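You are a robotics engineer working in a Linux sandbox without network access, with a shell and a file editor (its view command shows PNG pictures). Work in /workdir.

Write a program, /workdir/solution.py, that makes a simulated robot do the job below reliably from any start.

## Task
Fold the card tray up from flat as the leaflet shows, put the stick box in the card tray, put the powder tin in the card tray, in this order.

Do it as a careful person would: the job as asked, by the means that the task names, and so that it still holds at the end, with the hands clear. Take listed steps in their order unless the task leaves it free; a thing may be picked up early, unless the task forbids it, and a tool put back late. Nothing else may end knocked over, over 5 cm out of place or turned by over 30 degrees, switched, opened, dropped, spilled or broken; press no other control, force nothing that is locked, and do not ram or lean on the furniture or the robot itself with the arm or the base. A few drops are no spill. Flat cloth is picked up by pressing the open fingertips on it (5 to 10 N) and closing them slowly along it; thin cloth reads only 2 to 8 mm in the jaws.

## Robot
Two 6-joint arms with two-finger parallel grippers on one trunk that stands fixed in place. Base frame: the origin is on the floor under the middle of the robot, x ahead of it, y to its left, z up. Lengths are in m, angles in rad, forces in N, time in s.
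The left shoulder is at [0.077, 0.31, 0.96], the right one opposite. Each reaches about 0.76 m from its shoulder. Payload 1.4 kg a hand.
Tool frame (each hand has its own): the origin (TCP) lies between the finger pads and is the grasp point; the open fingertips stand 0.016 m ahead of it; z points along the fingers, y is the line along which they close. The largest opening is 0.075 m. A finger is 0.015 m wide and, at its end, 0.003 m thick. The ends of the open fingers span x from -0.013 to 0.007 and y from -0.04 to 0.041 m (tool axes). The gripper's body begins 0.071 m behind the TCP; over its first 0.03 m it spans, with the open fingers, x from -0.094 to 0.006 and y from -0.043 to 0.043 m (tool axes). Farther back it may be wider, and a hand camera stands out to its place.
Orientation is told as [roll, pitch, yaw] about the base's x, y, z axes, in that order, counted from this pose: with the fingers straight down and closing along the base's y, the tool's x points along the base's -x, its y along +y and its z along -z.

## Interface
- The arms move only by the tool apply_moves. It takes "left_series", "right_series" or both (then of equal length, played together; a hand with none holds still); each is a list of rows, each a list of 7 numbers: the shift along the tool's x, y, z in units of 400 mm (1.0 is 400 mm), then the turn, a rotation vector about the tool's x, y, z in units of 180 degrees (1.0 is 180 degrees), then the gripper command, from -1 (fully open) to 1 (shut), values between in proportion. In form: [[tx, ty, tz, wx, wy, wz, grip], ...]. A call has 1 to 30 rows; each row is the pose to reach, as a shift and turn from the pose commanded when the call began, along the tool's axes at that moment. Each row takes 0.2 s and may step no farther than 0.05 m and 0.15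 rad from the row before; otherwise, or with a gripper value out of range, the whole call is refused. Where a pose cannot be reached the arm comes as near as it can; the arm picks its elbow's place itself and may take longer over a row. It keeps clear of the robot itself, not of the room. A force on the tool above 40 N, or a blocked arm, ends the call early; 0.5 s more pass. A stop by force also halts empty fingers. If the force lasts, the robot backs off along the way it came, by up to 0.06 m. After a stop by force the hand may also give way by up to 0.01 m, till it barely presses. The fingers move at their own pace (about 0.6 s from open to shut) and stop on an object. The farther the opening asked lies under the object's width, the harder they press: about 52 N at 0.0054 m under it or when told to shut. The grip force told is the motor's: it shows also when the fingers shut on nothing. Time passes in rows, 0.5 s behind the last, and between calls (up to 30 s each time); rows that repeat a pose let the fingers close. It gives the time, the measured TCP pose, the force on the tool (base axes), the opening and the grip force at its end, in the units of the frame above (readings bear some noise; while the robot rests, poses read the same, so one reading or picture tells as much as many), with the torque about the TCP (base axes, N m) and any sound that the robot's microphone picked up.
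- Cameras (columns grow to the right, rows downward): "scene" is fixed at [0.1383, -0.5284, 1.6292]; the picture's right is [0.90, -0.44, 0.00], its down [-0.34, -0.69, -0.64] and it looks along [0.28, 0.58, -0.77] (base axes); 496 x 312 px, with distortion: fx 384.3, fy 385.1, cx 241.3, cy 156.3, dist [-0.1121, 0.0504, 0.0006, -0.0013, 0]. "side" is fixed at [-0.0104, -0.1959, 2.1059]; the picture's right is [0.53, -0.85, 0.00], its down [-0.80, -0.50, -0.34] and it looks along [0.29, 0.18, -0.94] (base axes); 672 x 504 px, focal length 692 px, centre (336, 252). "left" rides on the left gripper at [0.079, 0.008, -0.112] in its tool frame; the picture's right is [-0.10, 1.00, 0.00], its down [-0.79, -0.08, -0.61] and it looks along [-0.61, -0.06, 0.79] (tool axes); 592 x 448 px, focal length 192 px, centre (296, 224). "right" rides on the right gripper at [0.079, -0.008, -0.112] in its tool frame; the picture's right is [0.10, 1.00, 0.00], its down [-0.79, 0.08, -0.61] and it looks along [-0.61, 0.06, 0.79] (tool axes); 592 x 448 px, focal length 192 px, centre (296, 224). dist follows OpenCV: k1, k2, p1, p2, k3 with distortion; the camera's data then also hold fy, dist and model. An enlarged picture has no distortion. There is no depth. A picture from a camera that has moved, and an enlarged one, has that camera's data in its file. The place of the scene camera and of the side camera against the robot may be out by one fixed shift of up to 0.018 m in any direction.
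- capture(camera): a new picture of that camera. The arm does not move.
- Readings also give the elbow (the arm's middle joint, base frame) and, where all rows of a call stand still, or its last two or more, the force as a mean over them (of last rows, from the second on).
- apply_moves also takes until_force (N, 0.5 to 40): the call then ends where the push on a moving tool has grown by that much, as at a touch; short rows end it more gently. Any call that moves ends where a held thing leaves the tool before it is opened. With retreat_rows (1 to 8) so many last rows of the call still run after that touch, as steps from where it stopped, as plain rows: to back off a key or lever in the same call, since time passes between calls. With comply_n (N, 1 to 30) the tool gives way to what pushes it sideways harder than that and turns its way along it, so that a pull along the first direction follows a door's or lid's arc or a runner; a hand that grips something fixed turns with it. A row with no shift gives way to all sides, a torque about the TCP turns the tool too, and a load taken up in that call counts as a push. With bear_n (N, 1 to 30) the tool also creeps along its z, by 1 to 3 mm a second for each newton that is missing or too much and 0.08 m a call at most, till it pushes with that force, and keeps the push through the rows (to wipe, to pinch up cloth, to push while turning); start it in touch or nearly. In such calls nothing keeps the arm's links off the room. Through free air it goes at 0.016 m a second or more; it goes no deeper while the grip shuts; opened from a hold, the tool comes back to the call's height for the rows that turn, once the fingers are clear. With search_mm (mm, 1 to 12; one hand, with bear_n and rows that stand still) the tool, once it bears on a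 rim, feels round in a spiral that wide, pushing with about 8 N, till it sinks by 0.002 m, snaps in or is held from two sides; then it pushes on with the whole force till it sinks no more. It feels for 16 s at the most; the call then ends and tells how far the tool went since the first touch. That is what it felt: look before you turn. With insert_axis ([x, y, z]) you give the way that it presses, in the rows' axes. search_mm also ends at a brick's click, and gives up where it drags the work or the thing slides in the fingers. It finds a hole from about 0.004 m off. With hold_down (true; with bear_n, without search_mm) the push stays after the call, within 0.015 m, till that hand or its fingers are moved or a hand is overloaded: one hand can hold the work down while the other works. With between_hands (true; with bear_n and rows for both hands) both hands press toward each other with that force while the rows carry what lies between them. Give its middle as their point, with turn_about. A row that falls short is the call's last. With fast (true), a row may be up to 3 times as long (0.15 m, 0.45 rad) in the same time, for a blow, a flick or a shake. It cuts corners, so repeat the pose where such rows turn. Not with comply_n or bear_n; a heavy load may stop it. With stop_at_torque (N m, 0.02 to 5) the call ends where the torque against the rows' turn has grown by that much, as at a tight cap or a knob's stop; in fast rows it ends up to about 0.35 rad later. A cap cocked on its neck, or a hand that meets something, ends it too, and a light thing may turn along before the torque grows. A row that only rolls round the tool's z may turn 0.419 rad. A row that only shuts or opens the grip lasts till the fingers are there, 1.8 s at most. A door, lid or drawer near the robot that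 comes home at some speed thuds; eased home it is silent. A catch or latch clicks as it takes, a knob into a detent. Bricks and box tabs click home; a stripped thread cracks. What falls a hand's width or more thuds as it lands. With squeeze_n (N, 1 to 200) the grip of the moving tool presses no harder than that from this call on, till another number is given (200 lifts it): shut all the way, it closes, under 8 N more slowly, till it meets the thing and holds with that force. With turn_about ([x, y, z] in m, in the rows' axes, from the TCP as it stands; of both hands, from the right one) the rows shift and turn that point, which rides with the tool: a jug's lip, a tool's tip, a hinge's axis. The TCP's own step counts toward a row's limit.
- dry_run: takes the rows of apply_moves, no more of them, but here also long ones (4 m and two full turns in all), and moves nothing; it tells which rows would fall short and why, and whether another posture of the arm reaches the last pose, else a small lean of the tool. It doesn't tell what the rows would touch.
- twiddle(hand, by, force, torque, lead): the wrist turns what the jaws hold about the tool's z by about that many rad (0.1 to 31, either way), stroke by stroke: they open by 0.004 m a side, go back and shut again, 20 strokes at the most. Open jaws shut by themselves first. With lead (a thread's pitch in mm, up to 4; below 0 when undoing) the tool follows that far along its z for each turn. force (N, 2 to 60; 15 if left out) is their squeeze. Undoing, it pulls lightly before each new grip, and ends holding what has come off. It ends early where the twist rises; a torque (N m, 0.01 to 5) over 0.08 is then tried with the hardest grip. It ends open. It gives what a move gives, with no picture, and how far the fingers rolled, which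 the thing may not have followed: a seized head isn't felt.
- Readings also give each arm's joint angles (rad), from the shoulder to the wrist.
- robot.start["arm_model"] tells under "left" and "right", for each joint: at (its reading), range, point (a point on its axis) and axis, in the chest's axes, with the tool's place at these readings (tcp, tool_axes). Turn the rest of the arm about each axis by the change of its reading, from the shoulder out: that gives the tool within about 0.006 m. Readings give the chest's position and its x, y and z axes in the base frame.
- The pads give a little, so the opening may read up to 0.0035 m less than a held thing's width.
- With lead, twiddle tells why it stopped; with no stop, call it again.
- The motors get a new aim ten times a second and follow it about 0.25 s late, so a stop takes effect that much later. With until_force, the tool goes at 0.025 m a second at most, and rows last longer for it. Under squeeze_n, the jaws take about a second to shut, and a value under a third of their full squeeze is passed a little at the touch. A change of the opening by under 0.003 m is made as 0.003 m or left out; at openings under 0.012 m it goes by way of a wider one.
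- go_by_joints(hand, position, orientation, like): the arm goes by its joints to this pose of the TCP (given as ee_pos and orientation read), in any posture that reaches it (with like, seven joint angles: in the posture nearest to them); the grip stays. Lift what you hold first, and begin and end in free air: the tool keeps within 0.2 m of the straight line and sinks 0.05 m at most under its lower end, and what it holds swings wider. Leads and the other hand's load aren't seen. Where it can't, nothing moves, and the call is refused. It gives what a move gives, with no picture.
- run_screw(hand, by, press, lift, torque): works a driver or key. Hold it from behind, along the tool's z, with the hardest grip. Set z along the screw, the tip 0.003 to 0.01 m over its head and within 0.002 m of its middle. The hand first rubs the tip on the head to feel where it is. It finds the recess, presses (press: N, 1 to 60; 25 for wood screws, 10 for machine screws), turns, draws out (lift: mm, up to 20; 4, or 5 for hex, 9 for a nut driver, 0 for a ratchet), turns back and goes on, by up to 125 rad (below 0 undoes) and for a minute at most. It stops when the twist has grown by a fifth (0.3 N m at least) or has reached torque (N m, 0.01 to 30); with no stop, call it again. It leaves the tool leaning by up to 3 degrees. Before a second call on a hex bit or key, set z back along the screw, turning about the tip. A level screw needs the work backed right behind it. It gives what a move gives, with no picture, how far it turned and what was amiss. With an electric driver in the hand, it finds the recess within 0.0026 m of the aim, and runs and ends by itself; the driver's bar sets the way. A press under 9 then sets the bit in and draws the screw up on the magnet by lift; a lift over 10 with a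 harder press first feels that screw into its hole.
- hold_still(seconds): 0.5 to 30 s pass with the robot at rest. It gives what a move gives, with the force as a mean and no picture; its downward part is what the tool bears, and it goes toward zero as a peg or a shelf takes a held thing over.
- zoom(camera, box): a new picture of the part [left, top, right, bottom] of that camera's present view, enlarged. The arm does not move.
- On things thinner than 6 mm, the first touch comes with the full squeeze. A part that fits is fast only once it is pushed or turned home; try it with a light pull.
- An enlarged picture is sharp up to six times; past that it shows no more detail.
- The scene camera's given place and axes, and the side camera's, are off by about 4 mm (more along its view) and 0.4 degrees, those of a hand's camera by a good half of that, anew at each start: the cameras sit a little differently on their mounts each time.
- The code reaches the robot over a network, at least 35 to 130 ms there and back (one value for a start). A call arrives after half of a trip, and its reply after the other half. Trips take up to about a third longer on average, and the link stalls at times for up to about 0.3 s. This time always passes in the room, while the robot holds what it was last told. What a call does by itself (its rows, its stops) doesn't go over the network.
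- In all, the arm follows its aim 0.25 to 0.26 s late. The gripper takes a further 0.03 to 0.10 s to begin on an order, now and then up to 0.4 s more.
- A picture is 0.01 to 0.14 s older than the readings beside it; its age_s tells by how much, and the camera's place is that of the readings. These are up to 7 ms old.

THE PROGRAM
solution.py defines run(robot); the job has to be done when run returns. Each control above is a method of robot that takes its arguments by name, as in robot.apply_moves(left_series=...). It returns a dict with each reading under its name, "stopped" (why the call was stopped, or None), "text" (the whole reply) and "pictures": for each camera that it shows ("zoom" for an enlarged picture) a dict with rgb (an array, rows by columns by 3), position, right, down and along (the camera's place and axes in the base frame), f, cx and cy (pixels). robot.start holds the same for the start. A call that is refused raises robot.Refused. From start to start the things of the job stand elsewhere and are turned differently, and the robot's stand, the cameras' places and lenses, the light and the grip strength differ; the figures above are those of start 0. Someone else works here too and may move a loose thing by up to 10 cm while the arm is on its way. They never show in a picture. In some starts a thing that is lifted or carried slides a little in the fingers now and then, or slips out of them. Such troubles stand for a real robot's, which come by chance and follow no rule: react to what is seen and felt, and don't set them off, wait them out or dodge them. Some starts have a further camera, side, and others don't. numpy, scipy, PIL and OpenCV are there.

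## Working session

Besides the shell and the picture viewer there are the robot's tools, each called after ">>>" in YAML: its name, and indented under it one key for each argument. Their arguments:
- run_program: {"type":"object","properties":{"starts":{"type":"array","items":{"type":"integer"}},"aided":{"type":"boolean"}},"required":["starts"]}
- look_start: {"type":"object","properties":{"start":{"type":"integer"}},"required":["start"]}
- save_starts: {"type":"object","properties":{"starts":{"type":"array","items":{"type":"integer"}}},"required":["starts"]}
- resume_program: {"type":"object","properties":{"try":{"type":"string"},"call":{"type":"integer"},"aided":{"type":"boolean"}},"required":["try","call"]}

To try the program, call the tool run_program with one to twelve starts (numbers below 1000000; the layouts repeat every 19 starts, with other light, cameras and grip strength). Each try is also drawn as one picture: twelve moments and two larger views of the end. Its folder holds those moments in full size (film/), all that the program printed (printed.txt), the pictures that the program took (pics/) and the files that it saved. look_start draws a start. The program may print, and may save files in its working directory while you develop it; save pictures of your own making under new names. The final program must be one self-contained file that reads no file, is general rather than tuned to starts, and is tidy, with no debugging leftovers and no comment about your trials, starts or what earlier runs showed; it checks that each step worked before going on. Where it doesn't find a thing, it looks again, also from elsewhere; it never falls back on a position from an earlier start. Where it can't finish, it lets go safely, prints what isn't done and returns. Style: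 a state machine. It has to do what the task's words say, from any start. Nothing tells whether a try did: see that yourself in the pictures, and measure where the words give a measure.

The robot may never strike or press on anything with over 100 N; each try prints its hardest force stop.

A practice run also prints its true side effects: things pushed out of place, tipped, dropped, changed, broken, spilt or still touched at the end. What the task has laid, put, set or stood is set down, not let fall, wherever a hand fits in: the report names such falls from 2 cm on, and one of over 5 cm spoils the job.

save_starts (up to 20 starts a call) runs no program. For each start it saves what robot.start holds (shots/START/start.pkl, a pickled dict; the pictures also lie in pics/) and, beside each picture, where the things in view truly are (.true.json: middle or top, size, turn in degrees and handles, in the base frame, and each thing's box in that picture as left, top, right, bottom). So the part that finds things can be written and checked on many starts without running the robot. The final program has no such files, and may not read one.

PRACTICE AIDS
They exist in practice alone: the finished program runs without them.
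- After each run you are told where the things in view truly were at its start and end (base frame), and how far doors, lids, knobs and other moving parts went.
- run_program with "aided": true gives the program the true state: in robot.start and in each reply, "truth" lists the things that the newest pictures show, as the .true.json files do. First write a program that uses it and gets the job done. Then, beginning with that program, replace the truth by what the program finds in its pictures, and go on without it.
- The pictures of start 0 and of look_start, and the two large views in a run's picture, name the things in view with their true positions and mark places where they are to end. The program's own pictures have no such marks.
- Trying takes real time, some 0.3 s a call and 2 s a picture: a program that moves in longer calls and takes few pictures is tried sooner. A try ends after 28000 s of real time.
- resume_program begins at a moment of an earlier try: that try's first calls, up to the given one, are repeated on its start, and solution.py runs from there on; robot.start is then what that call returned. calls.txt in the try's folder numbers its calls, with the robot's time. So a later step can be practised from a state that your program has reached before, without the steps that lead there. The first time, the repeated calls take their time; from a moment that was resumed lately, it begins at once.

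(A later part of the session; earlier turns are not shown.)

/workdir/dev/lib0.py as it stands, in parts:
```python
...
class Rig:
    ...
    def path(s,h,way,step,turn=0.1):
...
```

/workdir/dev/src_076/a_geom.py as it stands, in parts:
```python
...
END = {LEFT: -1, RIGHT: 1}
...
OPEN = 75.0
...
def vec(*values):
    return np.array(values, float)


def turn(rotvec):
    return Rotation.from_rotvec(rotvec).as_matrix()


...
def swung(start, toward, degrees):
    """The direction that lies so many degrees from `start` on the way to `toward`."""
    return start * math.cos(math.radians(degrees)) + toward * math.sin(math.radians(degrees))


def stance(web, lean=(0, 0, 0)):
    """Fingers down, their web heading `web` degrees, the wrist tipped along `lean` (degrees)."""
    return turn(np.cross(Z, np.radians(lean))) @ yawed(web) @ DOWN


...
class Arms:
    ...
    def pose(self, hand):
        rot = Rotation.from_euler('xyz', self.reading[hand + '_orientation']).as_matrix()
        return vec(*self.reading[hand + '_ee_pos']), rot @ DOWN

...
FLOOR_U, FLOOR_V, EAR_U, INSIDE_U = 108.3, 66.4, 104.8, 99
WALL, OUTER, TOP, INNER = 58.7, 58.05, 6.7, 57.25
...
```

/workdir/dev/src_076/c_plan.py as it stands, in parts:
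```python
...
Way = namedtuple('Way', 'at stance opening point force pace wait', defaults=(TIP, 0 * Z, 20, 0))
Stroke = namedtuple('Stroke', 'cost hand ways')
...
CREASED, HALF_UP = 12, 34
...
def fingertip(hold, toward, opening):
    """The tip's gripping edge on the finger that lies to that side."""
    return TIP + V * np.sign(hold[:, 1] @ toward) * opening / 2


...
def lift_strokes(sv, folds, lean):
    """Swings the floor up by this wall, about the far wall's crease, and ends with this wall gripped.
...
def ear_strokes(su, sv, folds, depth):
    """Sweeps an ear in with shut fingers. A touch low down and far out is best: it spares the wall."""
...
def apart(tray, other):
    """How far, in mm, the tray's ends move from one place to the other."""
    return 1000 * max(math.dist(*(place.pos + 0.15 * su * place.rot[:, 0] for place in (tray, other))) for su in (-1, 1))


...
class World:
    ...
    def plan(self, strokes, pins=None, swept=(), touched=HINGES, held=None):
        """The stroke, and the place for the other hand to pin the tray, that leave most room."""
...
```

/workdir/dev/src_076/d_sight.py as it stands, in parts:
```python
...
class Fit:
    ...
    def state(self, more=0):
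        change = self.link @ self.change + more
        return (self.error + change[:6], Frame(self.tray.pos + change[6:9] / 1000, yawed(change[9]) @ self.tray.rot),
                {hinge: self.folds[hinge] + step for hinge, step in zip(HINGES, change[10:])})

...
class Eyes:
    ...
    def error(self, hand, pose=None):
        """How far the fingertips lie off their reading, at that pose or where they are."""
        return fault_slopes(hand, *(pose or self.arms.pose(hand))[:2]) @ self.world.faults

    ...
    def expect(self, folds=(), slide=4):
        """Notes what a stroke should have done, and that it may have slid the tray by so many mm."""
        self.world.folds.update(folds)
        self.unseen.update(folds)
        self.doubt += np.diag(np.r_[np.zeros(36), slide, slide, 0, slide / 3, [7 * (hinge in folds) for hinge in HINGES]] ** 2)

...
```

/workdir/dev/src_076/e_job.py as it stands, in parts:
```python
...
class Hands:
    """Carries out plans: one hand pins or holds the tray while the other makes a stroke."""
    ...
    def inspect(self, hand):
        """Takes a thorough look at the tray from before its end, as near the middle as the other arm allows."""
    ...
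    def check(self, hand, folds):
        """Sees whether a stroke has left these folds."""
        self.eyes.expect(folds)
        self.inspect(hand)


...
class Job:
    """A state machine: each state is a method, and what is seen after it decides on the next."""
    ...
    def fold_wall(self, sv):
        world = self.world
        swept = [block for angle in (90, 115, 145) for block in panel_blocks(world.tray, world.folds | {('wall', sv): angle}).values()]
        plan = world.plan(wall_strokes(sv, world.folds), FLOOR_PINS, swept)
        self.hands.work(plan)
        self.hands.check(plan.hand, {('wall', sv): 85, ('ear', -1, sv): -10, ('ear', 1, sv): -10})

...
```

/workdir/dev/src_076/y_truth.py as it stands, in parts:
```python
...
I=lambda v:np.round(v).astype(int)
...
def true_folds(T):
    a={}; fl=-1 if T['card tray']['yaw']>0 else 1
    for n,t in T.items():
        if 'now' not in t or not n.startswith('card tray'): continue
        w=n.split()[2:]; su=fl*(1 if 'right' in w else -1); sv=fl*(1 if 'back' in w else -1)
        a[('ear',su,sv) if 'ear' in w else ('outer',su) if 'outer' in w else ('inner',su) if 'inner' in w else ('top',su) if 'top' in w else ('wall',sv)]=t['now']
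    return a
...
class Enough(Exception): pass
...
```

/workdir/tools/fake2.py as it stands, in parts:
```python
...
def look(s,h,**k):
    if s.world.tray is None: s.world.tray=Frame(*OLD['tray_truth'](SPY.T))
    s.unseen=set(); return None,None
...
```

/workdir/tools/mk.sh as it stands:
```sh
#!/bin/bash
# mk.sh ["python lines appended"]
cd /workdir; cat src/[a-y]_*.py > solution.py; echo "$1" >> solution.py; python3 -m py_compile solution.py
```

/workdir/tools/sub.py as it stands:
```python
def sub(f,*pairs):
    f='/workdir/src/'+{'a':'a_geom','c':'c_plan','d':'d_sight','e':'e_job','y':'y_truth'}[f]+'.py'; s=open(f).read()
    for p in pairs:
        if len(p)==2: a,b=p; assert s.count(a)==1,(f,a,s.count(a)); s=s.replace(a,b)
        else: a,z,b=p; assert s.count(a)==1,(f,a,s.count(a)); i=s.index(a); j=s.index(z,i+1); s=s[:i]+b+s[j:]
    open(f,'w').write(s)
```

```bash
cd /workdir && cat tools/sub.py && cat > /tmp/p.py <<'EOF'
import sys; sys.path.insert(0,'/workdir/tools')
from sub import sub
sub('c',
('CREASED, HALF_UP = 12, 34','CREASED = 12'),
('def grip_ways(u, sv, hold):','def lift_strokes(','''def grip_ways(u, sv, hold, folds):
    """Comes down round a creased long wall and shuts on it while rising with its edge, which stands it up."""
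    out, hinge, start = sv * V, vec(u, sv * FLOOR_V, 2), round(min(folds['wall', sv], 44))

    def beside(angle, opening, shift=0 * Z, pace=6):
        edge = WALL * swung(out, Z, angle)
        return Way(hinge + edge - Z * min(24, edge[2] - 1) + shift, hold, opening, fingertip(hold, out, opening), pace=pace)

    return ([beside(start, OPEN, 14 * out + up * Z, 15) for up in (80, 0)]
            + [beside(angle, 3 + 24 / math.tan(math.radians(angle))) for angle in range(start + 10, 65, 10)]
            + [Way(hinge + 32 * Z, hold, 0, pace=5, wait=0.5)])


'''),
("        if folds['wall', sv] < HALF_UP:\n            ways = catch","        if folds['wall', sv] < CREASED:\n            ways = catch"),
("grip_ways(hinge[0], sv, hold), ((133, 24, 0, 0), (125, 67, 0, 0), (105, 102, 0, 0))","grip_ways(hinge[0], sv, hold, folds), ((125, 75, 0, 0), (105, 108, 0, 0))"),
("(folds['wall', sv] < HALF_UP) * (folds","(folds['wall', sv] < CREASED) * (folds"),
("END[hand] * side * U)))\n\n\ndef wall_strokes","END[hand] * side * U), folds))\n\n\ndef wall_strokes"),
('def wall_strokes(sv, folds):','def ear_strokes(','''def wall_strokes(sv, folds):
    """Grips a long wall and tips it inward; then the outer finger alone presses it right over."""
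    out = sv * V
    for hand, u, side, tip in itertools.product(HANDS, (80, 55, 30), (0, 15, 25), (27, 20)):
        upright, hinge = stance(90 + 90 * END[hand], END[hand] * side * U), vec(END[hand] * u, sv * FLOOR_V, 2)

        def tipped(angle):
            return turn(sv * U * math.radians(angle)) @ upright

        def press(angle, lean, push, wait=0):
            return Way(hinge + 41 * swung(out, Z, angle) + out + Z, tipped(lean), 28, fingertip(upright, out, 28),
                       push * swung(out, Z, angle + 90 + max(angle - 120, 0) / 2), 6, wait)

        ways = grip_ways(hinge[0], sv, upright, folds)
        ways.append(Way(hinge + 34 * swung(out, Z, 90 + tip), tipped(tip), 0, pace=8, wait=5))
        ways += [press(122, tip, 3.5), press(135, tip, 6), press(149, 20, 15, 15), press(125, 15, 3)]
        ways += [Way(hinge + 6 * out + up * Z, upright, 50, pace=12) for up in (42, 95)]
        yield Stroke(side / 5 + (27 - tip) / 2, hand, ways)


'''))
sub('e',
("            (low, _), (high, side) = sorted","        for sv in (-1, 1):\n            if folds['wall', sv] < 74","""            if min(folds['wall', -1], folds['wall', 1]) < CREASED:
                return self.crease_walls,
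            if apart(world.tray, world.bench) > 40:
                return self.move_tray,
"""),
("""        self.hands.check(plan.hand, {('wall', sv): 85, ('ear', -1, sv): -10, ('ear', 1, sv): -10})
""","""        self.eyes.expect({('wall', sv): 85, ('ear', -1, sv): -10, ('ear', 1, sv): -10})
        self.eyes.look(plan.hand, thoroughly=True)
        self.hands.inspect(plan.hand)
"""),
("    def fold_wall(self, sv):\n",'''    def fold_wall(self, sv):
        """The first look is along the wall: from before the tray, a high back wall and a low one look alike."""
'''))
EOF
python3 /tmp/p.py && grep -n HALF_UP src/*.py; tools/mk.sh "STATE=('076_start53',80); SLOW=('fold_wall',); STOP_AFTER='fold_wall'; MAX_TROUBLE=2"; cat tools/fake2.py | head -60; time OMP_NUM_THREADS=1 python3 tools/fake2.py "[15]" v | head -12
```

```text
def sub(f,*pairs):
    f='/workdir/src/'+{'a':'a_geom','c':'c_plan','d':'d_sight','e':'e_job','y':'y_truth'}[f]+'.py'; s=open(f).read()
    for p in pairs:
        if len(p)==2: a,b=p; assert s.count(a)==1,(f,a,s.count(a)); s=s.replace(a,b)
        else: a,z,b=p; assert s.count(a)==1,(f,a,s.count(a)); i=s.index(a); j=s.index(z,i+1); s=s[:i]+b+s[j:]
    open(f,'w').write(s)
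"""plans the whole job offline: python3 tools/fake2.py "range(19)" [v]"""
exec(open('/workdir/tools/vis.py').read())
from multiprocessing import Pool
class Fake:
    class Refused(Exception): pass
    def __init__(s,n): s.start,T=shot(n); s.start['truth']=list(T.values()); s.rows=0; s.n=n; s.worst=(99,'')
    def apply_moves(s,**k):
        r=dict(s.start,stopped=None,truth=[],pictures={},text=''); G=J.arms.goal
        for h in HANDS:
            r[h+'_ee_pos']=G[h].pos; r[h+'_orientation']=OLD['to_rpy'](G[h].rot); r[h+'_grip_width']=G[h].opening/1000 or (.036 if SPY.state[:4] in('pack','clea') else .002)
            if h+'_series' in k:
                a=np.vstack([np.zeros(7),k[h+'_series']]); s.rows+=len(a)-1; Q=Rotation.from_rotvec(a[:,3:6]*math.pi)
                if np.linalg.norm(np.diff(a[:,:3],axis=0),axis=1).max()*.4>.05 or (Q[:-1].inv()*Q[1:]).magnitude().max()>.15: say('STEP TOO LONG')
        if k.get('squeeze_n')==10 and 'roll' in SPY.state: J.arms.clicks+=2
        return r
    def go_by_joints(s,**k): return dict(stopped=None)
    hold_still=capture=go_by_joints
def look(s,h,**k):
    if s.world.tray is None: s.world.tray=Frame(*OLD['tray_truth'](SPY.T))
    s.unseen=set(); return None,None
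def locate(s,n,*a):
    if n in s.world.things and math.dist(s.world.things[n].pos[:2],s.world.tray.pos[:2])<.07: s.world.things[n]=s.world.things[n]._replace(rot=s.world.tray.rot)
    T=SPY.T; s.world.things.setdefault(n,Block(vec(*T[n]['centre']),yawed(T[n]['yaw']*(n==BOX)),SIZES[n]/2000)); return True
class NoView:
    def camera(s,*a): pass
Eyes.look,Eyes.locate,Eyes.view=look,locate,lambda s,h:NoView()
table=lambda:rich(pickle.load(open(f'/workdir/shots/{SPY.r.n}/table.pkl','rb')))
find_leaflet=lambda *a:(1,table()[0]); find_rims=lambda *a:table()[1]
CRAMPED=-999
@wrap(World,'plan')
def _(old,s,*a,**k):
    p=old(s,*a,**k)
    WHY[id(p.ways)]=why(s,p,k.get('touched',HINGES))
    if 'touched' in k and not SPY.plan: SPY.plan=f'room {p.room:.0f} <{WHY[id(p.ways)]}> {p.hand[0]} {p.room-p.score:.0f}'
    return p
WHY={}
def why(W,p,touched):
    R={}; B={}
    for tag,h,ways,t in [('',p.hand,p.ways,touched)]+([('P',OTHER[p.hand],[p.pin],HINGES[:2] if p.pin.at[2]>20 else ())] if p.pin else []):
        g=goal_of(W.tray,stacked(ways)); q=joints(h,g.pos,g.rot); q=np.stack([q,strained(h,q,g.wrench)]); b=B[tag]=arm_balls(h,q,g.opening)
        for j in range(6): R[f'{tag}j{j+1}']=2*np.degrees(np.minimum(q-JOINT_LOW,JOINT_HIGH-q)[...,j]).min()
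        R[tag+'trunk']=1000*(np.minimum(*(block_gap(b,x) for x in TRUNK))-RADII)[...,:30].min(); R[tag+'table']=1000*(b[0,...,2]-RADII-W.tray.pos[2])[...,8:].min()
        for n,(bl,first,sl) in zip(W.things|panel_blocks(W.tray,W.folds),W.obstacles(t)): R[tag+(n[0] if isinstance(n,tuple) else n[-3:])+str(len(R))*0]=min(1000*(block_gap(b[0],bl)-RADII+sl)[...,first:].min(),R.get(tag+n[0],99))
    if p.pin: R['arms']=1000*arm_gap(B['P'],B['']).min(); R['grip']=pin_grip(stacked([p.pin]),p.ways)[0]/2
    k=min(R,key=R.get); return k if R[k]<p.room+1 else 'other'
@wrap(Hands,'work')
def _(old,s,p): old(s,p)
_begin=Hands.begin
def begin(s,p): SPY.plan=SPY.plan.replace(f' {p.hand[0]} ',f' <{WHY[id(p.ways)]}> {p.hand[0]} ',1); return _begin(s,p)
Hands.begin=begin
def one(n):
    os.makedirs(f'/tmp/fake/{n}',exist_ok=True); os.chdir(f'/tmp/fake/{n}'); open('out.txt','w'); sys.stdout=open(os.devnull,'w')
    f=Fake(n); run(f); o=open('out.txt').read(); b=J.world.bench
    if len(sys.argv)>2 or 'Error' in o: return o
    return f'{n} {I(b.pos[:2]*1000)} {heading(b.rot[:,1]):.0f}: '+' '.join(re.sub('fold_|_end|_walls|_away| |stick|powder','',m[0]).replace('-1','-').replace('1','+')+' '+m[1]+m[2]+',' for m in re.findall(r'^\d+ (.*?) room (-?\d+) <(\w+)',o,re.M) if int(m[1])<12 or 'clear' in m[0])+' '+' '.join(re.findall('TROUBLE.*|STEP.*',o))[:100]
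if __name__=='__main__':
    for o in Pool(2).imap(one,eval(sys.argv[1])): print(o)
0 survey | W 0 0 @[500 -36] -15 
4 crease_walls room 19 <grip> l [-75 -135]-11[-23 -6] pin [-20 91]-143[37 0] | W 50 28 @[377 0] 0 
49 fold_wall -1 room 18 <arms> l [-80 -123]0[0 0] pin [50 0]90[37 0] | W 85 28 L e -10 0 R e -10 0 @[377 0] 0 
67 fold_wall 1 room 14 <wall> l [-80 132]0[0 0] pin [50 -20]60[23 -13] | W 85 85 L e -10 -10 R e -10 -10 @[377 0] 0 
91 fold_ear 1 -1 room 3 <other> r [139 -97]-176[28 -11] pin [-80 -68]0[0 -4] | W 85 85 L e -10 -10 R e 86 -10 @[377 0] 0 
113 fold_ear 1 1 room 20 <other> r [141 102]146[29 8] pin [-70 68]1[-12 4] | W 85 85 L e -10 -10 R e 86 86 @[377 0] 0 
134 raise_end 1 room 7 <arms> r [238 0]90[24 0] pin [-80 68]2[-24 4] | W 85 85 L e -10 -10 R e 86 86 o 50 17 2 @[377 0] 0 
158 roll_end 1 room 6 <inner> r [195 0]90[15 0] pin [-80 66]0[-24 0] | W 85 85 L e -10 -10 R e 86 86 o 90 82 97 @[377 0] 0 
181 seat_end 1 room 20 <other> r [104 0]180[0 0] | W 85 85 L e -10 -10 R e 86 86 o 90 82 97 @[377 0] 0 
197 fold_ear -1 -1 room 5 <other> l [-148 -93]-3[-14 -23] pin [70 -66]180[12 0] | W 85 85 L e 86 -10 R e 86 86 o 90 82 97 @[377 0] 0 
212 fold_ear -1 1 room 20 <arms> l [-141 99]34[-29 8] pin [70 66]180[12 0] | W 85 85 L e 86 86 R e 86 86 o 90 82 97 @[377 0] 0 
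233 raise_end -1 room 8 <arms> l [-238 0]90[-24 0] pin [80 66]180[24 0] | W 85 85 L e 86 86 o 50 17 2 R e 86 86 o 90 82 97 @[377 0] 0 
real	0m15.693s
user	0m14.864s
sys	0m0.810s
```

>>> resume_program:
  try: "076_start53"
  call: 80
  aided: true

```text
start 53: the program ran to its end; ended at 318 s after 37 calls; force stops 0; side effects: card tray is still touched; picture: runs/077_start53/film.png
truly, at the start (base frame, m): card tray middle [0.5, -0.036, 0.732], turned 75.0 degrees; stick box middle [0.578, 0.269, 0.741], turned 160.0 degrees; card tray inside top [0.496, -0.035, 0.733], turned 75.0 degrees; powder tin middle [0.489, -0.307, 0.752], turned 102.0 degrees; card tray left inner wall middle [0.447, -0.231, 0.732], turned to 0.0 degrees (shut 90.0, open 0.0); card tray left wall top middle [0.455, -0.2, 0.732], turned to 0.0 degrees (shut 90.0, open 0.0); card tray left back ear middle [0.373, -0.141, 0.732], turned to 0.0 degrees (shut 90.0, open 0.0); card tray left outer wall middle [0.464, -0.169, 0.732], turned to 0.0 degrees (shut 90.0, open 0.0); card tray left front ear middle [0.555, -0.191, 0.732], turned to 0.0 degrees (shut 90.0, open 0.0); card tray back wall middle [0.407, -0.011, 0.732], turned to 0.0 degrees (shut 90.0, open 0.0); card tray front wall middle [0.592, -0.061, 0.732], turned to 0.0 degrees (shut 90.0, open 0.0); card tray right back ear middle [0.444, 0.119, 0.732], turned to 0.0 degrees (shut 90.0, open 0.0); card tray right outer wall middle [0.536, 0.097, 0.732], turned to 0.0 degrees (shut 90.0, open 0.0); card tray right front ear middle [0.626, 0.069, 0.732], turned to 0.0 degrees (shut 90.0, open 0.0); card tray right wall top middle [0.544, 0.128, 0.732], turned to 0.0 degrees (shut 90.0, open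 0.0)
truly, at the end (base frame, m): card tray middle [0.402, -0.002, 0.732], turned 92.0 degrees; stick box middle [0.578, 0.269, 0.741], turned 160.0 degrees; card tray inside top [0.398, -0.002, 0.733], turned 92.0 degrees; powder tin middle [0.489, -0.307, 0.752], turned 102.0 degrees; card tray back wall middle [0.333, -0.005, 0.761], turned to 84.9 degrees (shut 90.0, open 0.0); card tray left outer wall middle [0.407, -0.14, 0.732], turned to 0.0 degrees (shut 90.0, open 0.0); card tray left back ear middle [0.334, -0.139, 0.759], turned to -6.8 degrees (shut 90.0, open 0.0); card tray front wall middle [0.47, 0.0, 0.761], turned to 87.7 degrees (shut 90.0, open 0.0); card tray left wall top middle [0.408, -0.172, 0.732], turned to 0.0 degrees (shut 90.0, open 0.0); card tray left front ear middle [0.481, -0.134, 0.759], turned to -13.4 degrees (shut 90.0, open 0.0); card tray left inner wall middle [0.409, -0.204, 0.732], turned to -0.0 degrees (shut 90.0, open 0.0); card tray right outer wall middle [0.397, 0.135, 0.732], turned to 0.0 degrees (shut 90.0, open 0.0); card tray right back ear middle [0.325, 0.13, 0.759], turned to -6.8 degrees (shut 90.0, open 0.0); card tray right front ear middle [0.472, 0.134, 0.759], turned to -13.4 degrees (shut 90.0, open 0.0); card tray right wall top middle [0.396, 0.168, 0.732], turned to -0.0 degrees (shut 90.0, open 0.0); card tray right inner wall middle [0.395, 0.199, 0.732], turned to -0.0 degrees (shut 90.0, open 0.0)
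truly, parts that move: card tray left inner wall turns from 90 (shut) to 0 (open) degrees: 0 at the start, 0 to 0 on the way, -0 at the end; card tray left wall top turns from 90 (shut) to 0 (open) degrees: 0 at the start, 0 to 0 on the way, 0 at the end; card tray left back ear turns from 90 (shut) to 0 (open) degrees: 0 at the start, -18.2 to 0 on the way, -6.8 at the end; card tray left outer wall turns from 90 (shut) to 0 (open) degrees: 0 at the start, 0 to 1.7 on the way, 0 at the end; card tray left front ear turns from 90 (shut) to 0 (open) degrees: 0 at the start, -27.9 to 0 on the way, -13.4 at the end; card tray back wall turns from 90 (shut) to 0 (open) degrees: 0 at the start, 0 to 142.8 on the way, 84.9 at the end; card tray front wall turns from 90 (shut) to 0 (open) degrees: 0 at the start, 0 to 146.9 on the way, 87.7 at the end; card tray right back ear turns from 90 (shut) to 0 (open) degrees: 0 at the start, -18.2 to 0 on the way, -6.8 at the end
```

```bash
cd /workdir && cat $(ls -td runs/* | head -1)/out.txt
```

```text
 96 l [-80 118 6] [2 4 6] F [4 9 0] w47 W 85 22 L e -7 0 R e -7 0 @[403 -2] 1
 97 l [-80 112 15] [2 7 10] F [-2 -3 -1] w33 W 85 28 L e -7 0 R e -7 0 @[403 -2] 1
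 98 l [-80 105 22] [2 12 3] F [-2 -2 0] w24 W 85 28 L e -7 0 R e -7 0 @[402 -2] 2
 99 l [-80 97 28] [2 17 2] F [2 8 -2] w17 W 85 33 L e -7 0 R e -7 0 @[402 -2] 2
 101 l [-80 66 34] [3 13 21] F [1 6 8] w3 W 85 75 L e -7 0 R e -7 0 @[402 -2] 2
 103 l [-80 51 32] [3 6 23] F [0 -2 10] w3 W 85 101 L e -7 0 R e -7 0 @[402 -2] 2
 104 l [-80 46 38] [4 2 9] F [2 6 4] w28 W 85 113 L e -7 0 R e -7 0 @[402 -2] 2
 105 l [-80 38 32] [3 -5 2] F [1 4 6] w29 W 85 135 L e -7 -1 R e -7 -1 @[402 -2] 2
 107 l [-80 32 24] [0 -7 -2] F [0 1 16] w29 W 85 147 L e -7 -28 R e -7 -28 @[402 -2] 2
 108 l [-80 44 37] [1 -5 -2] F [-4 -2 4] w28 W 85 133 L e -7 -13 R e -7 -13 @[402 -2] 2
 109 l [-80 72 44] [-1 -1 0] F [-4 -11 1] w50 W 85 88 L e -7 -13 R e -7 -13 @[402 -2] 2
 110 l [-80 72 97] [-1 -1 -4] F [-2 -5 -2] w50 W 85 88 L e -7 -13 R e -7 -13 @[402 -2] 2
80 fold_wall 1 room 15 l [-80 136]0[-15 0] pin [50 -20]60[12 -7] | W 85 88 L e -7 -13 R e -7 -13 @[402 -2] 2 
END 117 sim 318 real 115 cpu 9
```

```bash
cd /workdir && cat > /tmp/p.py <<'EOF'
import sys; sys.path.insert(0,'/workdir/tools')
from sub import sub
sub('c',
('def grip_ways(u, sv, hold, folds):','def lift_strokes(','''def grip_ways(u, sv, hold, folds):
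    """Comes down round a creased long wall and shuts on it, which wedges it up; the hand lets itself be lifted."""
    out, hinge, start = sv * V, vec(u, sv * FLOOR_V, 2), round(min(folds['wall', sv], 44))

    def beside(angle, opening, shift=0 * Z, push=0):
        at = WALL * math.cos(math.radians(angle)) * out + max(WALL * math.sin(math.radians(angle - 8)) - 26, 1) * Z
        return Way(hinge + at + shift, hold, opening, fingertip(hold, out, opening), -push * out, 6 if push else 12)

    return ([beside(start, OPEN, 14 * out + up * Z) for up in (80, 0)]
            + [beside(angle, 3 + 24 / math.tan(math.radians(angle)), push=1.5) for angle in range(start + 10, 65, 10)]
            + [Way(hinge + 25 * Z, hold, 0, pace=5, wait=0.5)])


'''))
EOF
python3 /tmp/p.py; cat > dev/x5.py <<'EOF'
_move=Hands.move
def _m(s,h,ways):
    if not SPY.state.startswith(('fold_wall','move_tray')) or len(ways)<2 or all(w.opening>0 for w in ways) or h==s.holder or ways[-1].at[2]<20: return _move(s,h,ways)
    k=[w.opening for w in ways].index(0)+1; tx=''
    for part in (ways[:k],ways[k:k+1],ways[k+1:k+4]):
        if part:
            _move(s,h,part); w=part[-1]; p,R=s.arms.pose(h); er=s.eyes.error(h); c,Rt=s.world.tray
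            tx+=' %s%s'%(I(Rt.T@((p+er[:3]/1000-c)*1000+R@w.point)-w.at)[1:],round(true_folds(SPY.T)['wall',int(np.sign(ways[0].at[1]))]))
    SPY.plan+=tx
    if ways[k+4:]: _move(s,h,ways[k+4:])
Hands.move=_m
_ns=Job.next_state
def _n(s):
    st=_ns(s)
    if st and st[0].__name__=='fold_ear': raise Enough()
    return st
Job.next_state=_n
EOF
tools/mk.sh "MAX_TROUBLE=3
$(cat dev/x5.py)"
```

```text
(no output)
```

>>> run_program:
  starts: [48,49,55,56,47]
  aided: true

```text
start 48: the program ran to its end; ended at 389 s after 141 calls; force stops 0; side effects: card tray is still touched; picture: runs/078_start48/film.png
truly, at the start (base frame, m): card tray middle [0.303, 0.166, 0.749], turned -59.0 degrees; stick box middle [0.424, 0.426, 0.758], turned 142.0 degrees; card tray inside top [0.306, 0.168, 0.75], turned -59.0 degrees; powder tin middle [0.46, -0.131, 0.769], turned 161.0 degrees; card tray left back ear middle [0.315, 0.33, 0.749], turned to 0.0 degrees (shut 90.0, open 0.0); card tray left wall top middle [0.216, 0.312, 0.749], turned to 0.0 degrees (shut 90.0, open 0.0); card tray left inner wall middle [0.2, 0.34, 0.749], turned to 0.0 degrees (shut 90.0, open 0.0); card tray left outer wall middle [0.233, 0.285, 0.749], turned to 0.0 degrees (shut 90.0, open 0.0); card tray back wall middle [0.385, 0.215, 0.749], turned to 0.0 degrees (shut 90.0, open 0.0); card tray left front ear middle [0.153, 0.234, 0.749], turned to 0.0 degrees (shut 90.0, open 0.0); card tray right inner wall middle [0.406, -0.007, 0.749], turned to 0.0 degrees (shut 90.0, open 0.0); card tray front wall middle [0.221, 0.117, 0.749], turned to 0.0 degrees (shut 90.0, open 0.0); card tray right front ear middle [0.291, 0.002, 0.749], turned to 0.0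 degrees (shut 90.0, open 0.0); card tray right wall top middle [0.39, 0.02, 0.749], turned to 0.0 degrees (shut 90.0, open 0.0); card tray right outer wall middle [0.373, 0.048, 0.749], turned to 0.0 degrees (shut 90.0, open 0.0); leaflet middle [0.57, 0.146, 0.88], turned -76.0 degrees
truly, at the end (base frame, m): card tray middle [0.338, -0.013, 0.749], turned -76.0 degrees; stick box middle [0.424, 0.426, 0.758], turned 142.0 degrees; card tray inside top [0.342, -0.012, 0.75], turned -76.0 degrees; powder tin middle [0.493, -0.135, 0.769], turned 41.0 degrees; card tray front wall middle [0.27, -0.029, 0.778], turned to 83.5 degrees (shut 90.0, open 0.0); card tray right outer wall middle [0.371, -0.146, 0.749], turned to 0.1 degrees (shut 90.0, open 0.0); card tray right front ear middle [0.302, -0.16, 0.776], turned to -1.0 degrees (shut 90.0, open 0.0); card tray back wall middle [0.406, 0.004, 0.778], turned to 83.3 degrees (shut 90.0, open 0.0); card tray right back ear middle [0.438, -0.127, 0.776], turned to -1.1 degrees (shut 90.0, open 0.0); card tray right wall top middle [0.378, -0.178, 0.749], turned to -0.0 degrees (shut 90.0, open 0.0); card tray right inner wall middle [0.386, -0.209, 0.749], turned to -0.0 degrees (shut 90.0, open 0.0); card tray left front ear middle [0.238, 0.101, 0.776], turned to -1.0 degrees (shut 90.0, open 0.0); card tray left outer wall middle [0.305, 0.121, 0.749], turned to 0.3 degrees (shut 90.0, open 0.0); card tray left back ear middle [0.374, 0.135, 0.776], turned to -1.1 degrees (shut 90.0, open 0.0); card tray left wall top middle [0.298, 0.152, 0.749], turned to -0.3 degrees (shut 90.0, open 0.0); card tray left inner wall middle [0.29, 0.183, 0.749], turned to -0.4 degrees (shut 90.0, open 0.0)
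truly, parts that move: card tray left back ear turns from 90 (shut) to 0 (open) degrees: 0 at the start, -10.6 to 0 on the way, -1.1 at the end; card tray left wall top turns from 90 (shut) to 0 (open) degrees: 0 at the start, -1.5 to 0 on the way, -0.3 at the end; card tray left inner wall turns from 90 (shut) to 0 (open) degrees: 0 at the start, -1.5 to 0 on the way, -0.4 at the end; card tray left outer wall turns from 90 (shut) to 0 (open) degrees: 0 at the start, -0.2 to 2.3 on the way, 0.3 at the end; card tray back wall turns from 90 (shut) to 0 (open) degrees: 0 at the start, 0 to 139.8 on the way, 83.3 at the end; card tray left front ear turns from 90 (shut) to 0 (open) degrees: 0 at the start, -12.1 to 0 on the way, -1 at the end; card tray right inner wall turns from 90 (shut) to 0 (open) degrees: 0 at the start, 0 to 0 on the way, -0 at the end; card tray front wall turns from 90 (shut) to 0 (open) degrees: 0 at the start, 0 to 140.6 on the way, 83.5 at the end

start 49: the program ran to its end; ended at 385 s after 141 calls; force stops 0; side effects: card tray is still touched; picture: runs/078_start49/film.png
truly, at the start (base frame, m): card tray middle [0.539, -0.036, 0.745], turned -61.0 degrees; stick box middle [0.353, 0.245, 0.755], turned -29.0 degrees; card tray inside top [0.543, -0.034, 0.747], turned -61.0 degrees; powder tin middle [0.543, -0.276, 0.766], turned 163.0 degrees; card tray left front ear middle [0.392, 0.037, 0.745], turned to 0.0 degrees (shut 90.0, open 0.0); card tray left inner wall middle [0.442, 0.141, 0.745], turned to 0.0 degrees (shut 90.0, open 0.0); card tray left wall top middle [0.458, 0.113, 0.745], turned to 0.0 degrees (shut 90.0, open 0.0); card tray left outer wall middle [0.473, 0.085, 0.745],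 turned to 0.0 degrees (shut 90.0, open 0.0); card tray front wall middle [0.455, -0.082, 0.745], turned to 0.0 degrees (shut 90.0, open 0.0); card tray left back ear middle [0.557, 0.127, 0.745], turned to 0.0 degrees (shut 90.0, open 0.0); card tray back wall middle [0.623, 0.01, 0.745], turned to 0.0 degrees (shut 90.0, open 0.0); card tray right front ear middle [0.521, -0.199, 0.745], turned to 0.0 degrees (shut 90.0, open 0.0); card tray right outer wall middle [0.605, -0.157, 0.745], turned to 0.0 degrees (shut 90.0, open 0.0)
truly, at the end (base frame, m): card tray middle [0.382, 0.023, 0.745], turned -94.0 degrees; stick box middle [0.518, 0.302, 0.755], turned 16.0 degrees; card tray inside top [0.386, 0.023, 0.747], turned -94.0 degrees; powder tin middle [0.543, -0.276, 0.766], turned 163.0 degrees; card tray left outer wall middle [0.391, 0.16, 0.745], turned to 0.0 degrees (shut 90.0, open 0.0); card tray front wall middle [0.312, 0.028, 0.774], turned to 82.7 degrees (shut 90.0, open 0.0); card tray back wall middle [0.453, 0.019, 0.774], turned to 82.4 degrees (shut 90.0, open 0.0); card tray left front ear middle [0.32, 0.162, 0.773], turned to -1.1 degrees (shut 90.0, open 0.0); card tray left back ear middle [0.461, 0.153, 0.773], turned to -1.2 degrees (shut 90.0, open 0.0); card tray left wall top middle [0.393, 0.193, 0.745], turned to -0.0 degrees (shut 90.0, open 0.0); card tray left inner wall middle [0.395, 0.225, 0.745], turned to -0.0 degrees (shut 90.0, open 0.0); card tray right outer wall middle [0.374, -0.114, 0.745], turned to 0.0 degrees (shut 90.0, open 0.0); card tray right front ear middle [0.304, -0.107, 0.773], turned to -1.1 degrees (shut 90.0, open 0.0); card tray right back ear middle [0.445, -0.115, 0.773], turned to -1.2 degrees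 (shut 90.0, open 0.0); card tray right wall top middle [0.372, -0.146, 0.745], turned to -0.0 degrees (shut 90.0, open 0.0); card tray right inner wall middle [0.37, -0.178, 0.745], turned to -0.0 degrees (shut 90.0, open 0.0)
truly, parts that move: card tray left front ear turns from 90 (shut) to 0 (open) degrees: 0 at the start, -9.2 to 0 on the way, -1.1 at the end; card tray left inner wall turns from 90 (shut) to 0 (open) degrees: 0 at the start, 0 to 0 on the way, -0 at the end; card tray left wall top turns from 90 (shut) to 0 (open) degrees: 0 at the start, 0 to 0 on the way, -0 at the end; card tray left outer wall turns from 90 (shut) to 0 (open) degrees: 0 at the start, 0 to 1.7 on the way, 0 at the end; card tray front wall turns from 90 (shut) to 0 (open) degrees: 0 at the start, 0 to 139.1 on the way, 82.7 at the end; card tray left back ear turns from 90 (shut) to 0 (open) degrees: 0 at the start, -7.8 to 0 on the way, -1.2 at the end; card tray back wall turns from 90 (shut) to 0 (open) degrees: 0 at the start, 0 to 138.5 on the way, 82.4 at the end; card tray right front ear turns from 90 (shut) to 0 (open) degrees: 0 at the start, -9.2 to 0 on the way, -1.1 at the end

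start 55: the program ran to its end; ended at 457 s after 165 calls; force stops 0; side effects: card tray is still touched; picture: runs/078_start55/film.png
truly, at the start (base frame, m): card tray middle [0.314, -0.12, 0.749], turned 104.0 degrees; stick box middle [0.356, 0.235, 0.758], turned -49.0 degrees; card tray inside top [0.31, -0.121, 0.75], turned 104.0 degrees; powder tin middle [0.527, -0.254, 0.769], turned 135.0 degrees; card tray right wall top middle [0.274, 0.045, 0.749], turned to 0.0 degrees (shut 90.0, open 0.0); card tray right inner wall middle [0.267, 0.076, 0.749], turned to 0.0 degrees (shut 90.0, open 0.0); card tray right outer wall middle [0.282, 0.014, 0.749], turned to 0.0 degrees (shut 90.0, open 0.0); card tray right front ear middle [0.374, 0.033, 0.749], turned to 0.0 degrees (shut 90.0, open 0.0); card tray right back ear middle [0.191, -0.011, 0.749], turned to 0.0 degrees (shut 90.0, open 0.0); card tray front wall middle [0.407, -0.098, 0.749], turned to 0.0 degrees (shut 90.0, open 0.0); card tray back wall middle [0.221, -0.142, 0.749], turned to 0.0 degrees (shut 90.0, open 0.0); card tray left inner wall middle [0.361, -0.316, 0.749], turned to 0.0 degrees (shut 90.0, open 0.0); card tray left back ear middle [0.254, -0.273, 0.749], turned to 0.0 degrees (shut 90.0, open 0.0); card tray left wall top middle [0.354, -0.285, 0.749], turned to 0.0 degrees (shut 90.0, open 0.0); card tray left outer wall middle [0.346, -0.254, 0.749], turned to 0.0 degrees (shut 90.0, open 0.0); leaflet middle [0.644, 0.031, 0.88], turned -83.0 degrees
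truly, at the end (base frame, m): card tray middle [0.387, -0.018, 0.749], turned 87.0 degrees; stick box middle [0.283, 0.27, 0.758], turned -3.0 degrees; card tray inside top [0.383, -0.018, 0.75], turned 87.0 degrees; powder tin middle [0.527, -0.254, 0.769], turned 135.0 degrees; card tray right outer wall middle [0.394, 0.119, 0.749], turned to 0.1 degrees (shut 90.0, open 0.0); card tray back wall middle [0.316, -0.014, 0.778], turned to 81.7 degrees (shut 90.0, open 0.0); card tray front wall middle [0.458, -0.021, 0.778], turned to 81.3 degrees (shut 90.0, open 0.0); card tray right back ear middle [0.322, 0.12, 0.776], turned to -1.1 degrees (shut 90.0, open 0.0); card tray right front ear middle [0.465, 0.113, 0.776], turned to -1.1 degrees (shut 90.0, open 0.0); card tray right wall top middle [0.395, 0.152, 0.749], turned to -0.1 degrees (shut 90.0, open 0.0); card tray right inner wall middle [0.397, 0.184, 0.749], turned to -0.0 degrees (shut 90.0, open 0.0); card tray left outer wall middle [0.38, -0.155, 0.749], turned to 0.1 degrees (shut 90.0, open 0.0); card tray left back ear middle [0.309, -0.149, 0.776], turned to -1.1 degrees (shut 90.0, open 0.0); card tray left front ear middle [0.452, -0.156, 0.776], turned to -1.1 degrees (shut 90.0, open 0.0); card tray left wall top middle [0.379, -0.188, 0.749], turned to -0.1 degrees (shut 90.0, open 0.0); card tray left inner wall middle [0.377, -0.219, 0.749], turned to -0.1 degrees (shut 90.0, open 0.0)
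truly, parts that move: card tray right wall top turns from 90 (shut) to 0 (open) degrees: 0 at the start, -0.1 to 0 on the way, -0.1 at the end; card tray right inner wall turns from 90 (shut) to 0 (open) degrees: 0 at the start, 0 to 0 on the way, -0 at the end; card tray right outer wall turns from 90 (shut) to 0 (open) degrees: 0 at the start, 0 to 3 on the way, 0.1 at the end; card tray right front ear turns from 90 (shut) to 0 (open) degrees: 0 at the start, -4.3 to 0.1 on the way, -1.1 at the end; card tray right back ear turns from 90 (shut) to 0 (open) degrees: 0 at the start, -6.4 to 0.4 on the way, -1.1 at the end; card tray front wall turns from 90 (shut) to 0 (open) degrees: 0 at the start, 0 to 136.7 on the way, 81.3 at the end; card tray back wall turns from 90 (shut) to 0 (open) degrees: 0 at the start, 0 to 137.8 on the way, 81.7 at the end; card tray left inner wall turns from 90 (shut) to 0 (open) degrees: 0 at the start, -0.1 to 0 on the way, -0.1 at the end
fold_wall: the right arm stopped short: stopped in row 6 (right hand): the held thing left the tool; the commanded pose is now the measured one

start 56: the program ran to its end; ended at 412 s after 145 calls; force stops 0; side effects: card tray is still touched; picture: runs/078_start56/film.png
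truly, at the start (base frame, m): card tray middle [0.442, -0.017, 0.738], turned -120.0 degrees; stick box middle [0.511, 0.29, 0.748], turned 17.0 degrees; card tray inside top [0.445, -0.019, 0.74], turned -120.0 degrees; powder tin middle [0.518, -0.286, 0.759], turned 52.0 degrees; card tray right inner wall middle [0.341, -0.192, 0.738], turned to 0.0 degrees (shut 90.0, open 0.0); card tray right wall top middle [0.357, -0.164, 0.738], turned to 0.0 degrees (shut 90.0, open 0.0); card tray left front ear middle [0.428, 0.147, 0.738], turned to 0.0 degrees (shut 90.0, open 0.0); card tray right back ear middle [0.456, -0.181, 0.738], turned to 0.0 degrees (shut 90.0, open 0.0); card tray right outer wall middle [0.373, -0.136, 0.738], turned to 0.0 degrees (shut 90.0, open 0.0)
truly, at the end (base frame, m): card tray middle [0.369, -0.004, 0.738], turned -90.0 degrees; stick box middle [0.511, 0.29, 0.748], turned 17.0 degrees; card tray inside top [0.373, -0.004, 0.74], turned -90.0 degrees; powder tin middle [0.518, -0.286, 0.759], turned 52.0 degrees; card tray front wall middle [0.299, -0.005, 0.767], turned to 83.5 degrees (shut 90.0, open 0.0); card tray back wall middle [0.438, -0.004, 0.767], turned to 86.0 degrees (shut 90.0, open 0.0); card tray left outer wall middle [0.368, 0.133, 0.738], turned to 0.0 degrees (shut 90.0, open 0.0); card tray left front ear middle [0.298, 0.13, 0.766], turned to -1.2 degrees (shut 90.0, open 0.0); card tray left back ear middle [0.441, 0.131, 0.766], turned to -9.8 degrees (shut 90.0, open 0.0); card tray left wall top middle [0.368, 0.166, 0.738], turned to -0.0 degrees (shut 90.0, open 0.0); card tray left inner wall middle [0.367, 0.198, 0.738], turned to -0.0 degrees (shut 90.0, open 0.0); card tray right outer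 wall middle [0.37, -0.142, 0.738], turned to 0.0 degrees (shut 90.0, open 0.0); card tray right front ear middle [0.3, -0.139, 0.766], turned to -1.2 degrees (shut 90.0, open 0.0); card tray right back ear middle [0.444, -0.138, 0.766], turned to -9.8 degrees (shut 90.0, open 0.0); card tray right wall top middle [0.37, -0.174, 0.738], turned to -0.0 degrees (shut 90.0, open 0.0); card tray right inner wall middle [0.371, -0.206, 0.738], turned to -0.0 degrees (shut 90.0, open 0.0)
truly, parts that move: card tray right inner wall turns from 90 (shut) to 0 (open) degrees: 0 at the start, 0 to 0 on the way, -0 at the end; card tray right wall top turns from 90 (shut) to 0 (open) degrees: 0 at the start, 0 to 0 on the way, -0 at the end; card tray left front ear turns from 90 (shut) to 0 (open) degrees: 0 at the start, -13.3 to 0 on the way, -1.2 at the end; card tray right back ear turns from 90 (shut) to 0 (open) degrees: 0 at the start, -22.8 to 0.1 on the way, -9.8 at the end; card tray right outer wall turns from 90 (shut) to 0 (open) degrees: 0 at the start, 0 to 2.2 on the way, 0 at the end; card tray front wall turns from 90 (shut) to 0 (open) degrees: 0 at the start, 0 to 141.1 on the way, 83.5 at the end; card tray left outer wall turns from 90 (shut) to 0 (open) degrees: 0 at the start, 0 to 1.9 on the way, 0 at the end; card tray right front ear turns from 90 (shut) to 0 (open) degrees: 0 at the start, -13.3 to 0 on the way, -1.2 at the end
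fold_wall: the left arm stopped short: stopped in row 5 (left hand): the held thing left the tool; the commanded pose is now the measured one

start 47: the program ran to its end; ended at 342 s after 124 calls; force stops 0; side effects: card tray is still touched; picture: runs/078_start47/film.png
truly, at the start (base frame, m): card tray middle [0.477, -0.064, 0.736], turned -70.0 degrees; stick box middle [0.708, 0.13, 0.746], turned -93.0 degrees; card tray inside top [0.481, -0.062, 0.738], turned -70.0 degrees; powder tin middle [0.517, -0.414, 0.757], turned -40.0 degrees; card tray right front ear middle [0.436, -0.223, 0.736], turned to 0.0 degrees (shut 90.0, open 0.0); card tray front wall middle [0.388, -0.097, 0.736], turned to 0.0 degrees (shut 90.0, open 0.0); card tray right outer wall middle [0.525, -0.193, 0.736], turned to 0.0 degrees (shut 90.0, open 0.0); card tray right wall top middle [0.537, -0.223, 0.736], turned to 0.0 degrees (shut 90.0, open 0.0); card tray right inner wall middle [0.548, -0.253, 0.736], turned to 0.0 degrees (shut 90.0, open 0.0); card tray left front ear middle [0.342, 0.03, 0.736], turned to 0.0 degrees (shut 90.0, open 0.0); card tray right back ear middle [0.613, -0.157, 0.736], turned to 0.0 degrees (shut 90.0, open 0.0); card tray left outer wall middle [0.43, 0.065, 0.736], turned to 0.0 degrees (shut 90.0, open 0.0); card tray back wall middle [0.567, -0.031, 0.736], turned to 0.0 degrees (shut 90.0, open 0.0); card tray left wall top middle [0.418, 0.095, 0.736], turned to 0.0 degrees (shut 90.0, open 0.0); card tray left inner wall middle [0.407, 0.125, 0.736], turned to 0.0 degrees (shut 90.0, open 0.0); card tray left back ear middle [0.519, 0.095, 0.736], turned to 0.0 degrees (shut 90.0, open 0.0)
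truly, at the end (base frame, m): card tray middle [0.387, 0.002, 0.736], turned -90.0 degrees; stick box middle [0.708, 0.13, 0.746], turned -93.0 degrees; card tray inside top [0.391, 0.002, 0.738], turned -90.0 degrees; powder tin middle [0.517, -0.414, 0.757], turned -40.0 degrees; card tray front wall middle [0.317, 0.002, 0.765], turned to 83.3 degrees (shut 90.0, open 0.0); card tray left outer wall middle [0.388, 0.14, 0.737], turned to 0.0 degrees (shut 90.0, open 0.0); card tray left front ear middle [0.317, 0.137, 0.764], turned to -1.2 degrees (shut 90.0, open 0.0); card tray back wall middle [0.455, 0.002, 0.766], turned to 87.6 degrees (shut 90.0, open 0.0); card tray left wall top middle [0.388, 0.172, 0.737], turned to -0.0 degrees (shut 90.0, open 0.0); card tray left back ear middle [0.462, 0.136, 0.764], turned to -13.6 degrees (shut 90.0, open 0.0); card tray left inner wall middle [0.388, 0.204, 0.737], turned to -0.0 degrees (shut 90.0, open 0.0); card tray right front ear middle [0.317, -0.132, 0.764], turned to -1.2 degrees (shut 90.0, open 0.0); card tray right outer wall middle [0.387, -0.135, 0.737], turned to 0.1 degrees (shut 90.0, open 0.0); card tray right back ear middle [0.462, -0.132, 0.764], turned to -13.5 degrees (shut 90.0, open 0.0); card tray right wall top middle [0.387, -0.168, 0.737], turned to -0.0 degrees (shut 90.0, open 0.0); card tray right inner wall middle [0.387, -0.199, 0.737], turned to -0.0 degrees (shut 90.0, open 0.0)
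truly, parts that move: card tray right front ear turns from 90 (shut) to 0 (open) degrees: 0 at the start, -11.4 to 0 on the way, -1.2 at the end; card tray front wall turns from 90 (shut) to 0 (open) degrees: 0 at the start, 0 to 140.2 on the way, 83.3 at the end; card tray right outer wall turns from 90 (shut) to 0 (open) degrees: 0 at the start, 0 to 1.9 on the way, 0.1 at the end; card tray right wall top turns from 90 (shut) to 0 (open) degrees: 0 at the start, 0 to 0 on the way, -0 at the end; card tray right inner wall turns from 90 (shut) to 0 (open) degrees: 0 at the start, 0 to 0 on the way, -0 at the end; card tray left front ear turns from 90 (shut) to 0 (open) degrees: 0 at the start, -11.4 to 0 on the way, -1.2 at the end; card tray right back ear turns from 90 (shut) to 0 (open) degrees: 0 at the start, -27.9 to 0 on the way, -13.5 at the end; card tray left outer wall turns from 90 (shut) to 0 (open) degrees: 0 at the start, 0 to 1.8 on the way, 0 at the end
```

```bash
cd /workdir && for d in runs/078_*; do echo == $d; cat $d/out.txt; done
```

```text
== runs/078_start47
 4 r ERR tray[-5 11 -2]
0 survey | W 0 0 @[477 -64] 20 
16 crease_walls room 20 r [50 -135]-169[23 -6] pin [0 91]-37[-37 0] | W 46 18 @[390 1] 1 
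72 fold_wall -1 room 20 r [80 -123]180[15 0] pin [-20 20]90[-37 0] [-1 -1]90 [-7 -6]118 [-9 0]140 | W 84 18 L e -1 0 R e -1 0 @[389 1] 1 
95 fold_wall 1 room 15 r [80 136]180[15 0] pin [-50 -20]120[-12 -7] [-1 20]88 [-4 10]115 [-6 -3]147 | W 83 88 L e -1 -14 R e -1 -14 @[387 2] -0 
END 124 sim 342 real 451 cpu 45
== runs/078_start48
0 survey | W 0 0 @[303 166] 31 
8 clear_away powder tin | W 0 0 @[303 166] 31 
27 crease_walls room 20 l [-50 135]11[-23 6] pin [0 -91]143[37 0] | W 23 51 @[340 -18] 9 
88 fold_wall -1 room 18 r [80 -135]180[15 0] pin [-50 0]90[-27 0] [1 14]89 [1 9]116 [-5 3]141 | W 84 51 L e -1 0 R e -1 0 @[342 -17] 10 
114 fold_wall 1 room 15 l [-80 123]0[0 0] pin [50 -20]84[32 -18] [1 -9]89 [1 -14]115 [-5 -4]140 | W 84 83 L e -1 -1 R e -1 -1 @[338 -13] 14 
END 141 sim 389 real 502 cpu 38
== runs/078_start49
 4 r ERR tray[-3 9 0]
0 survey | W 0 0 @[539 -36] 29 
8 clear_away stick box | W 0 0 @[539 -36] 29 
26 slide_blank room 4 l [-100 -79]30[0 0] | W 0 0 @[381 31] 28 
26 slide_blank room 4 l [-100 -79]30[0 0] | W 0 0 @[381 31] 28 
38 crease_walls room 20 l [-50 135]10[-12 4] pin [0 -91]3[13 -23] | W 27 46 @[386 28] 3 
90 fold_wall -1 room 18 l [-80 -133]0[-15 0] pin [50 0]90[27 0] [1 6]87 [-3 0]114 [-3 -1]139 | W 83 46 L e -1 0 R e -1 0 @[389 27] 1 
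113 fold_wall 1 room 16 r [80 123]180[15 0] pin [-50 0]123[-13 -23] [2 -6]90 [-2 -12]116 [-9 -6]138 | W 83 82 L e -1 -1 R e -1 -1 @[382 23] -3 
END 141 sim 385 real 456 cpu 40
== runs/078_start55
 4 r ERR tray[1 12 1]
0 survey | W 0 0 @[314 -120] 13 
8 clear_away stick box | W 0 0 @[314 -120] 13 
26 crease_walls room 13 l [-50 135]11[-23 6] pin [20 -91]143[37 0] | W 23 47 @[380 -15] 2 
82 fold_wall -1 room 18 r [80 -135]180[15 0] pin [-50 0]90[-27 0] TROUBLE 93 the right arm stopped short: stopped in row 6 (right hand): the held thing left the tool; the commanded pose is now the measured one | W 51 47 @[385 -16] 3
93 recover | W 36 46 @[394 -14] 5 
113 fold_wall -1 room 18 l [-80 -128]0[-15 0] pin [50 0]90[27 0] [-2 -6]88 [-8 -13]115 [-4 -5]138 | W 82 46 L e -1 0 R e -1 0 @[397 -15] 3 
136 fold_wall 1 room 16 r [80 125]180[15 0] pin [-50 0]123[-13 -23] [1 -14]89 [-5 -16]113 [-8 -8]137 | W 82 81 L e -1 -1 R e -1 -1 @[387 -18] -3 
END 165 sim 457 real 546 cpu 59
== runs/078_start56
 4 r ERR tray[-17 7 -1]
0 survey | W 0 0 @[442 -17] -30 ERR tray[-12 4 -1]
 38 r ERR tray[-6 11 -7]
 55 l ERR w-=63/44 tray[-3 -20 1]
8 crease_walls room 20 l [-20 -135]0[0 -6] pin [20 91]120[23 13] | W 44 31 @[378 -2] -1 ERR w-=63/44 w+=22/31 tray[-2 -17 1]
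57 fold_wall -1 room 17 r [80 -123]180[0 0] pin [-50 0]90[-37 0] [-3 -2]89 [-8 -7]117 [-3 0]141 | W 84 30 L e -1 0 R e -1 0 @[380 -1] 1 
83 fold_wall 1 room 15 l [-80 131]0[0 0] pin [50 -20]60[23 -13] TROUBLE 99 the left arm stopped short: stopped in row 5 (left hand): the held thing left the tool; the commanded pose is now the measured one | W 84 60 L e -1 0 R e -1 0 @[379 0] 1
99 recover | W 84 47 L e -1 0 R e -1 0 @[373 -2] 3 
120 fold_wall 1 room 15 r [80 123]180[0 0] pin [-50 -20]120[-23 -13] [1 -4]90 [3 -9]116 [-6 -5]144 | W 84 86 L e -1 -10 R e -1 -10 @[369 -4] 1 
END 145 sim 412 real 504 cpu 59
```

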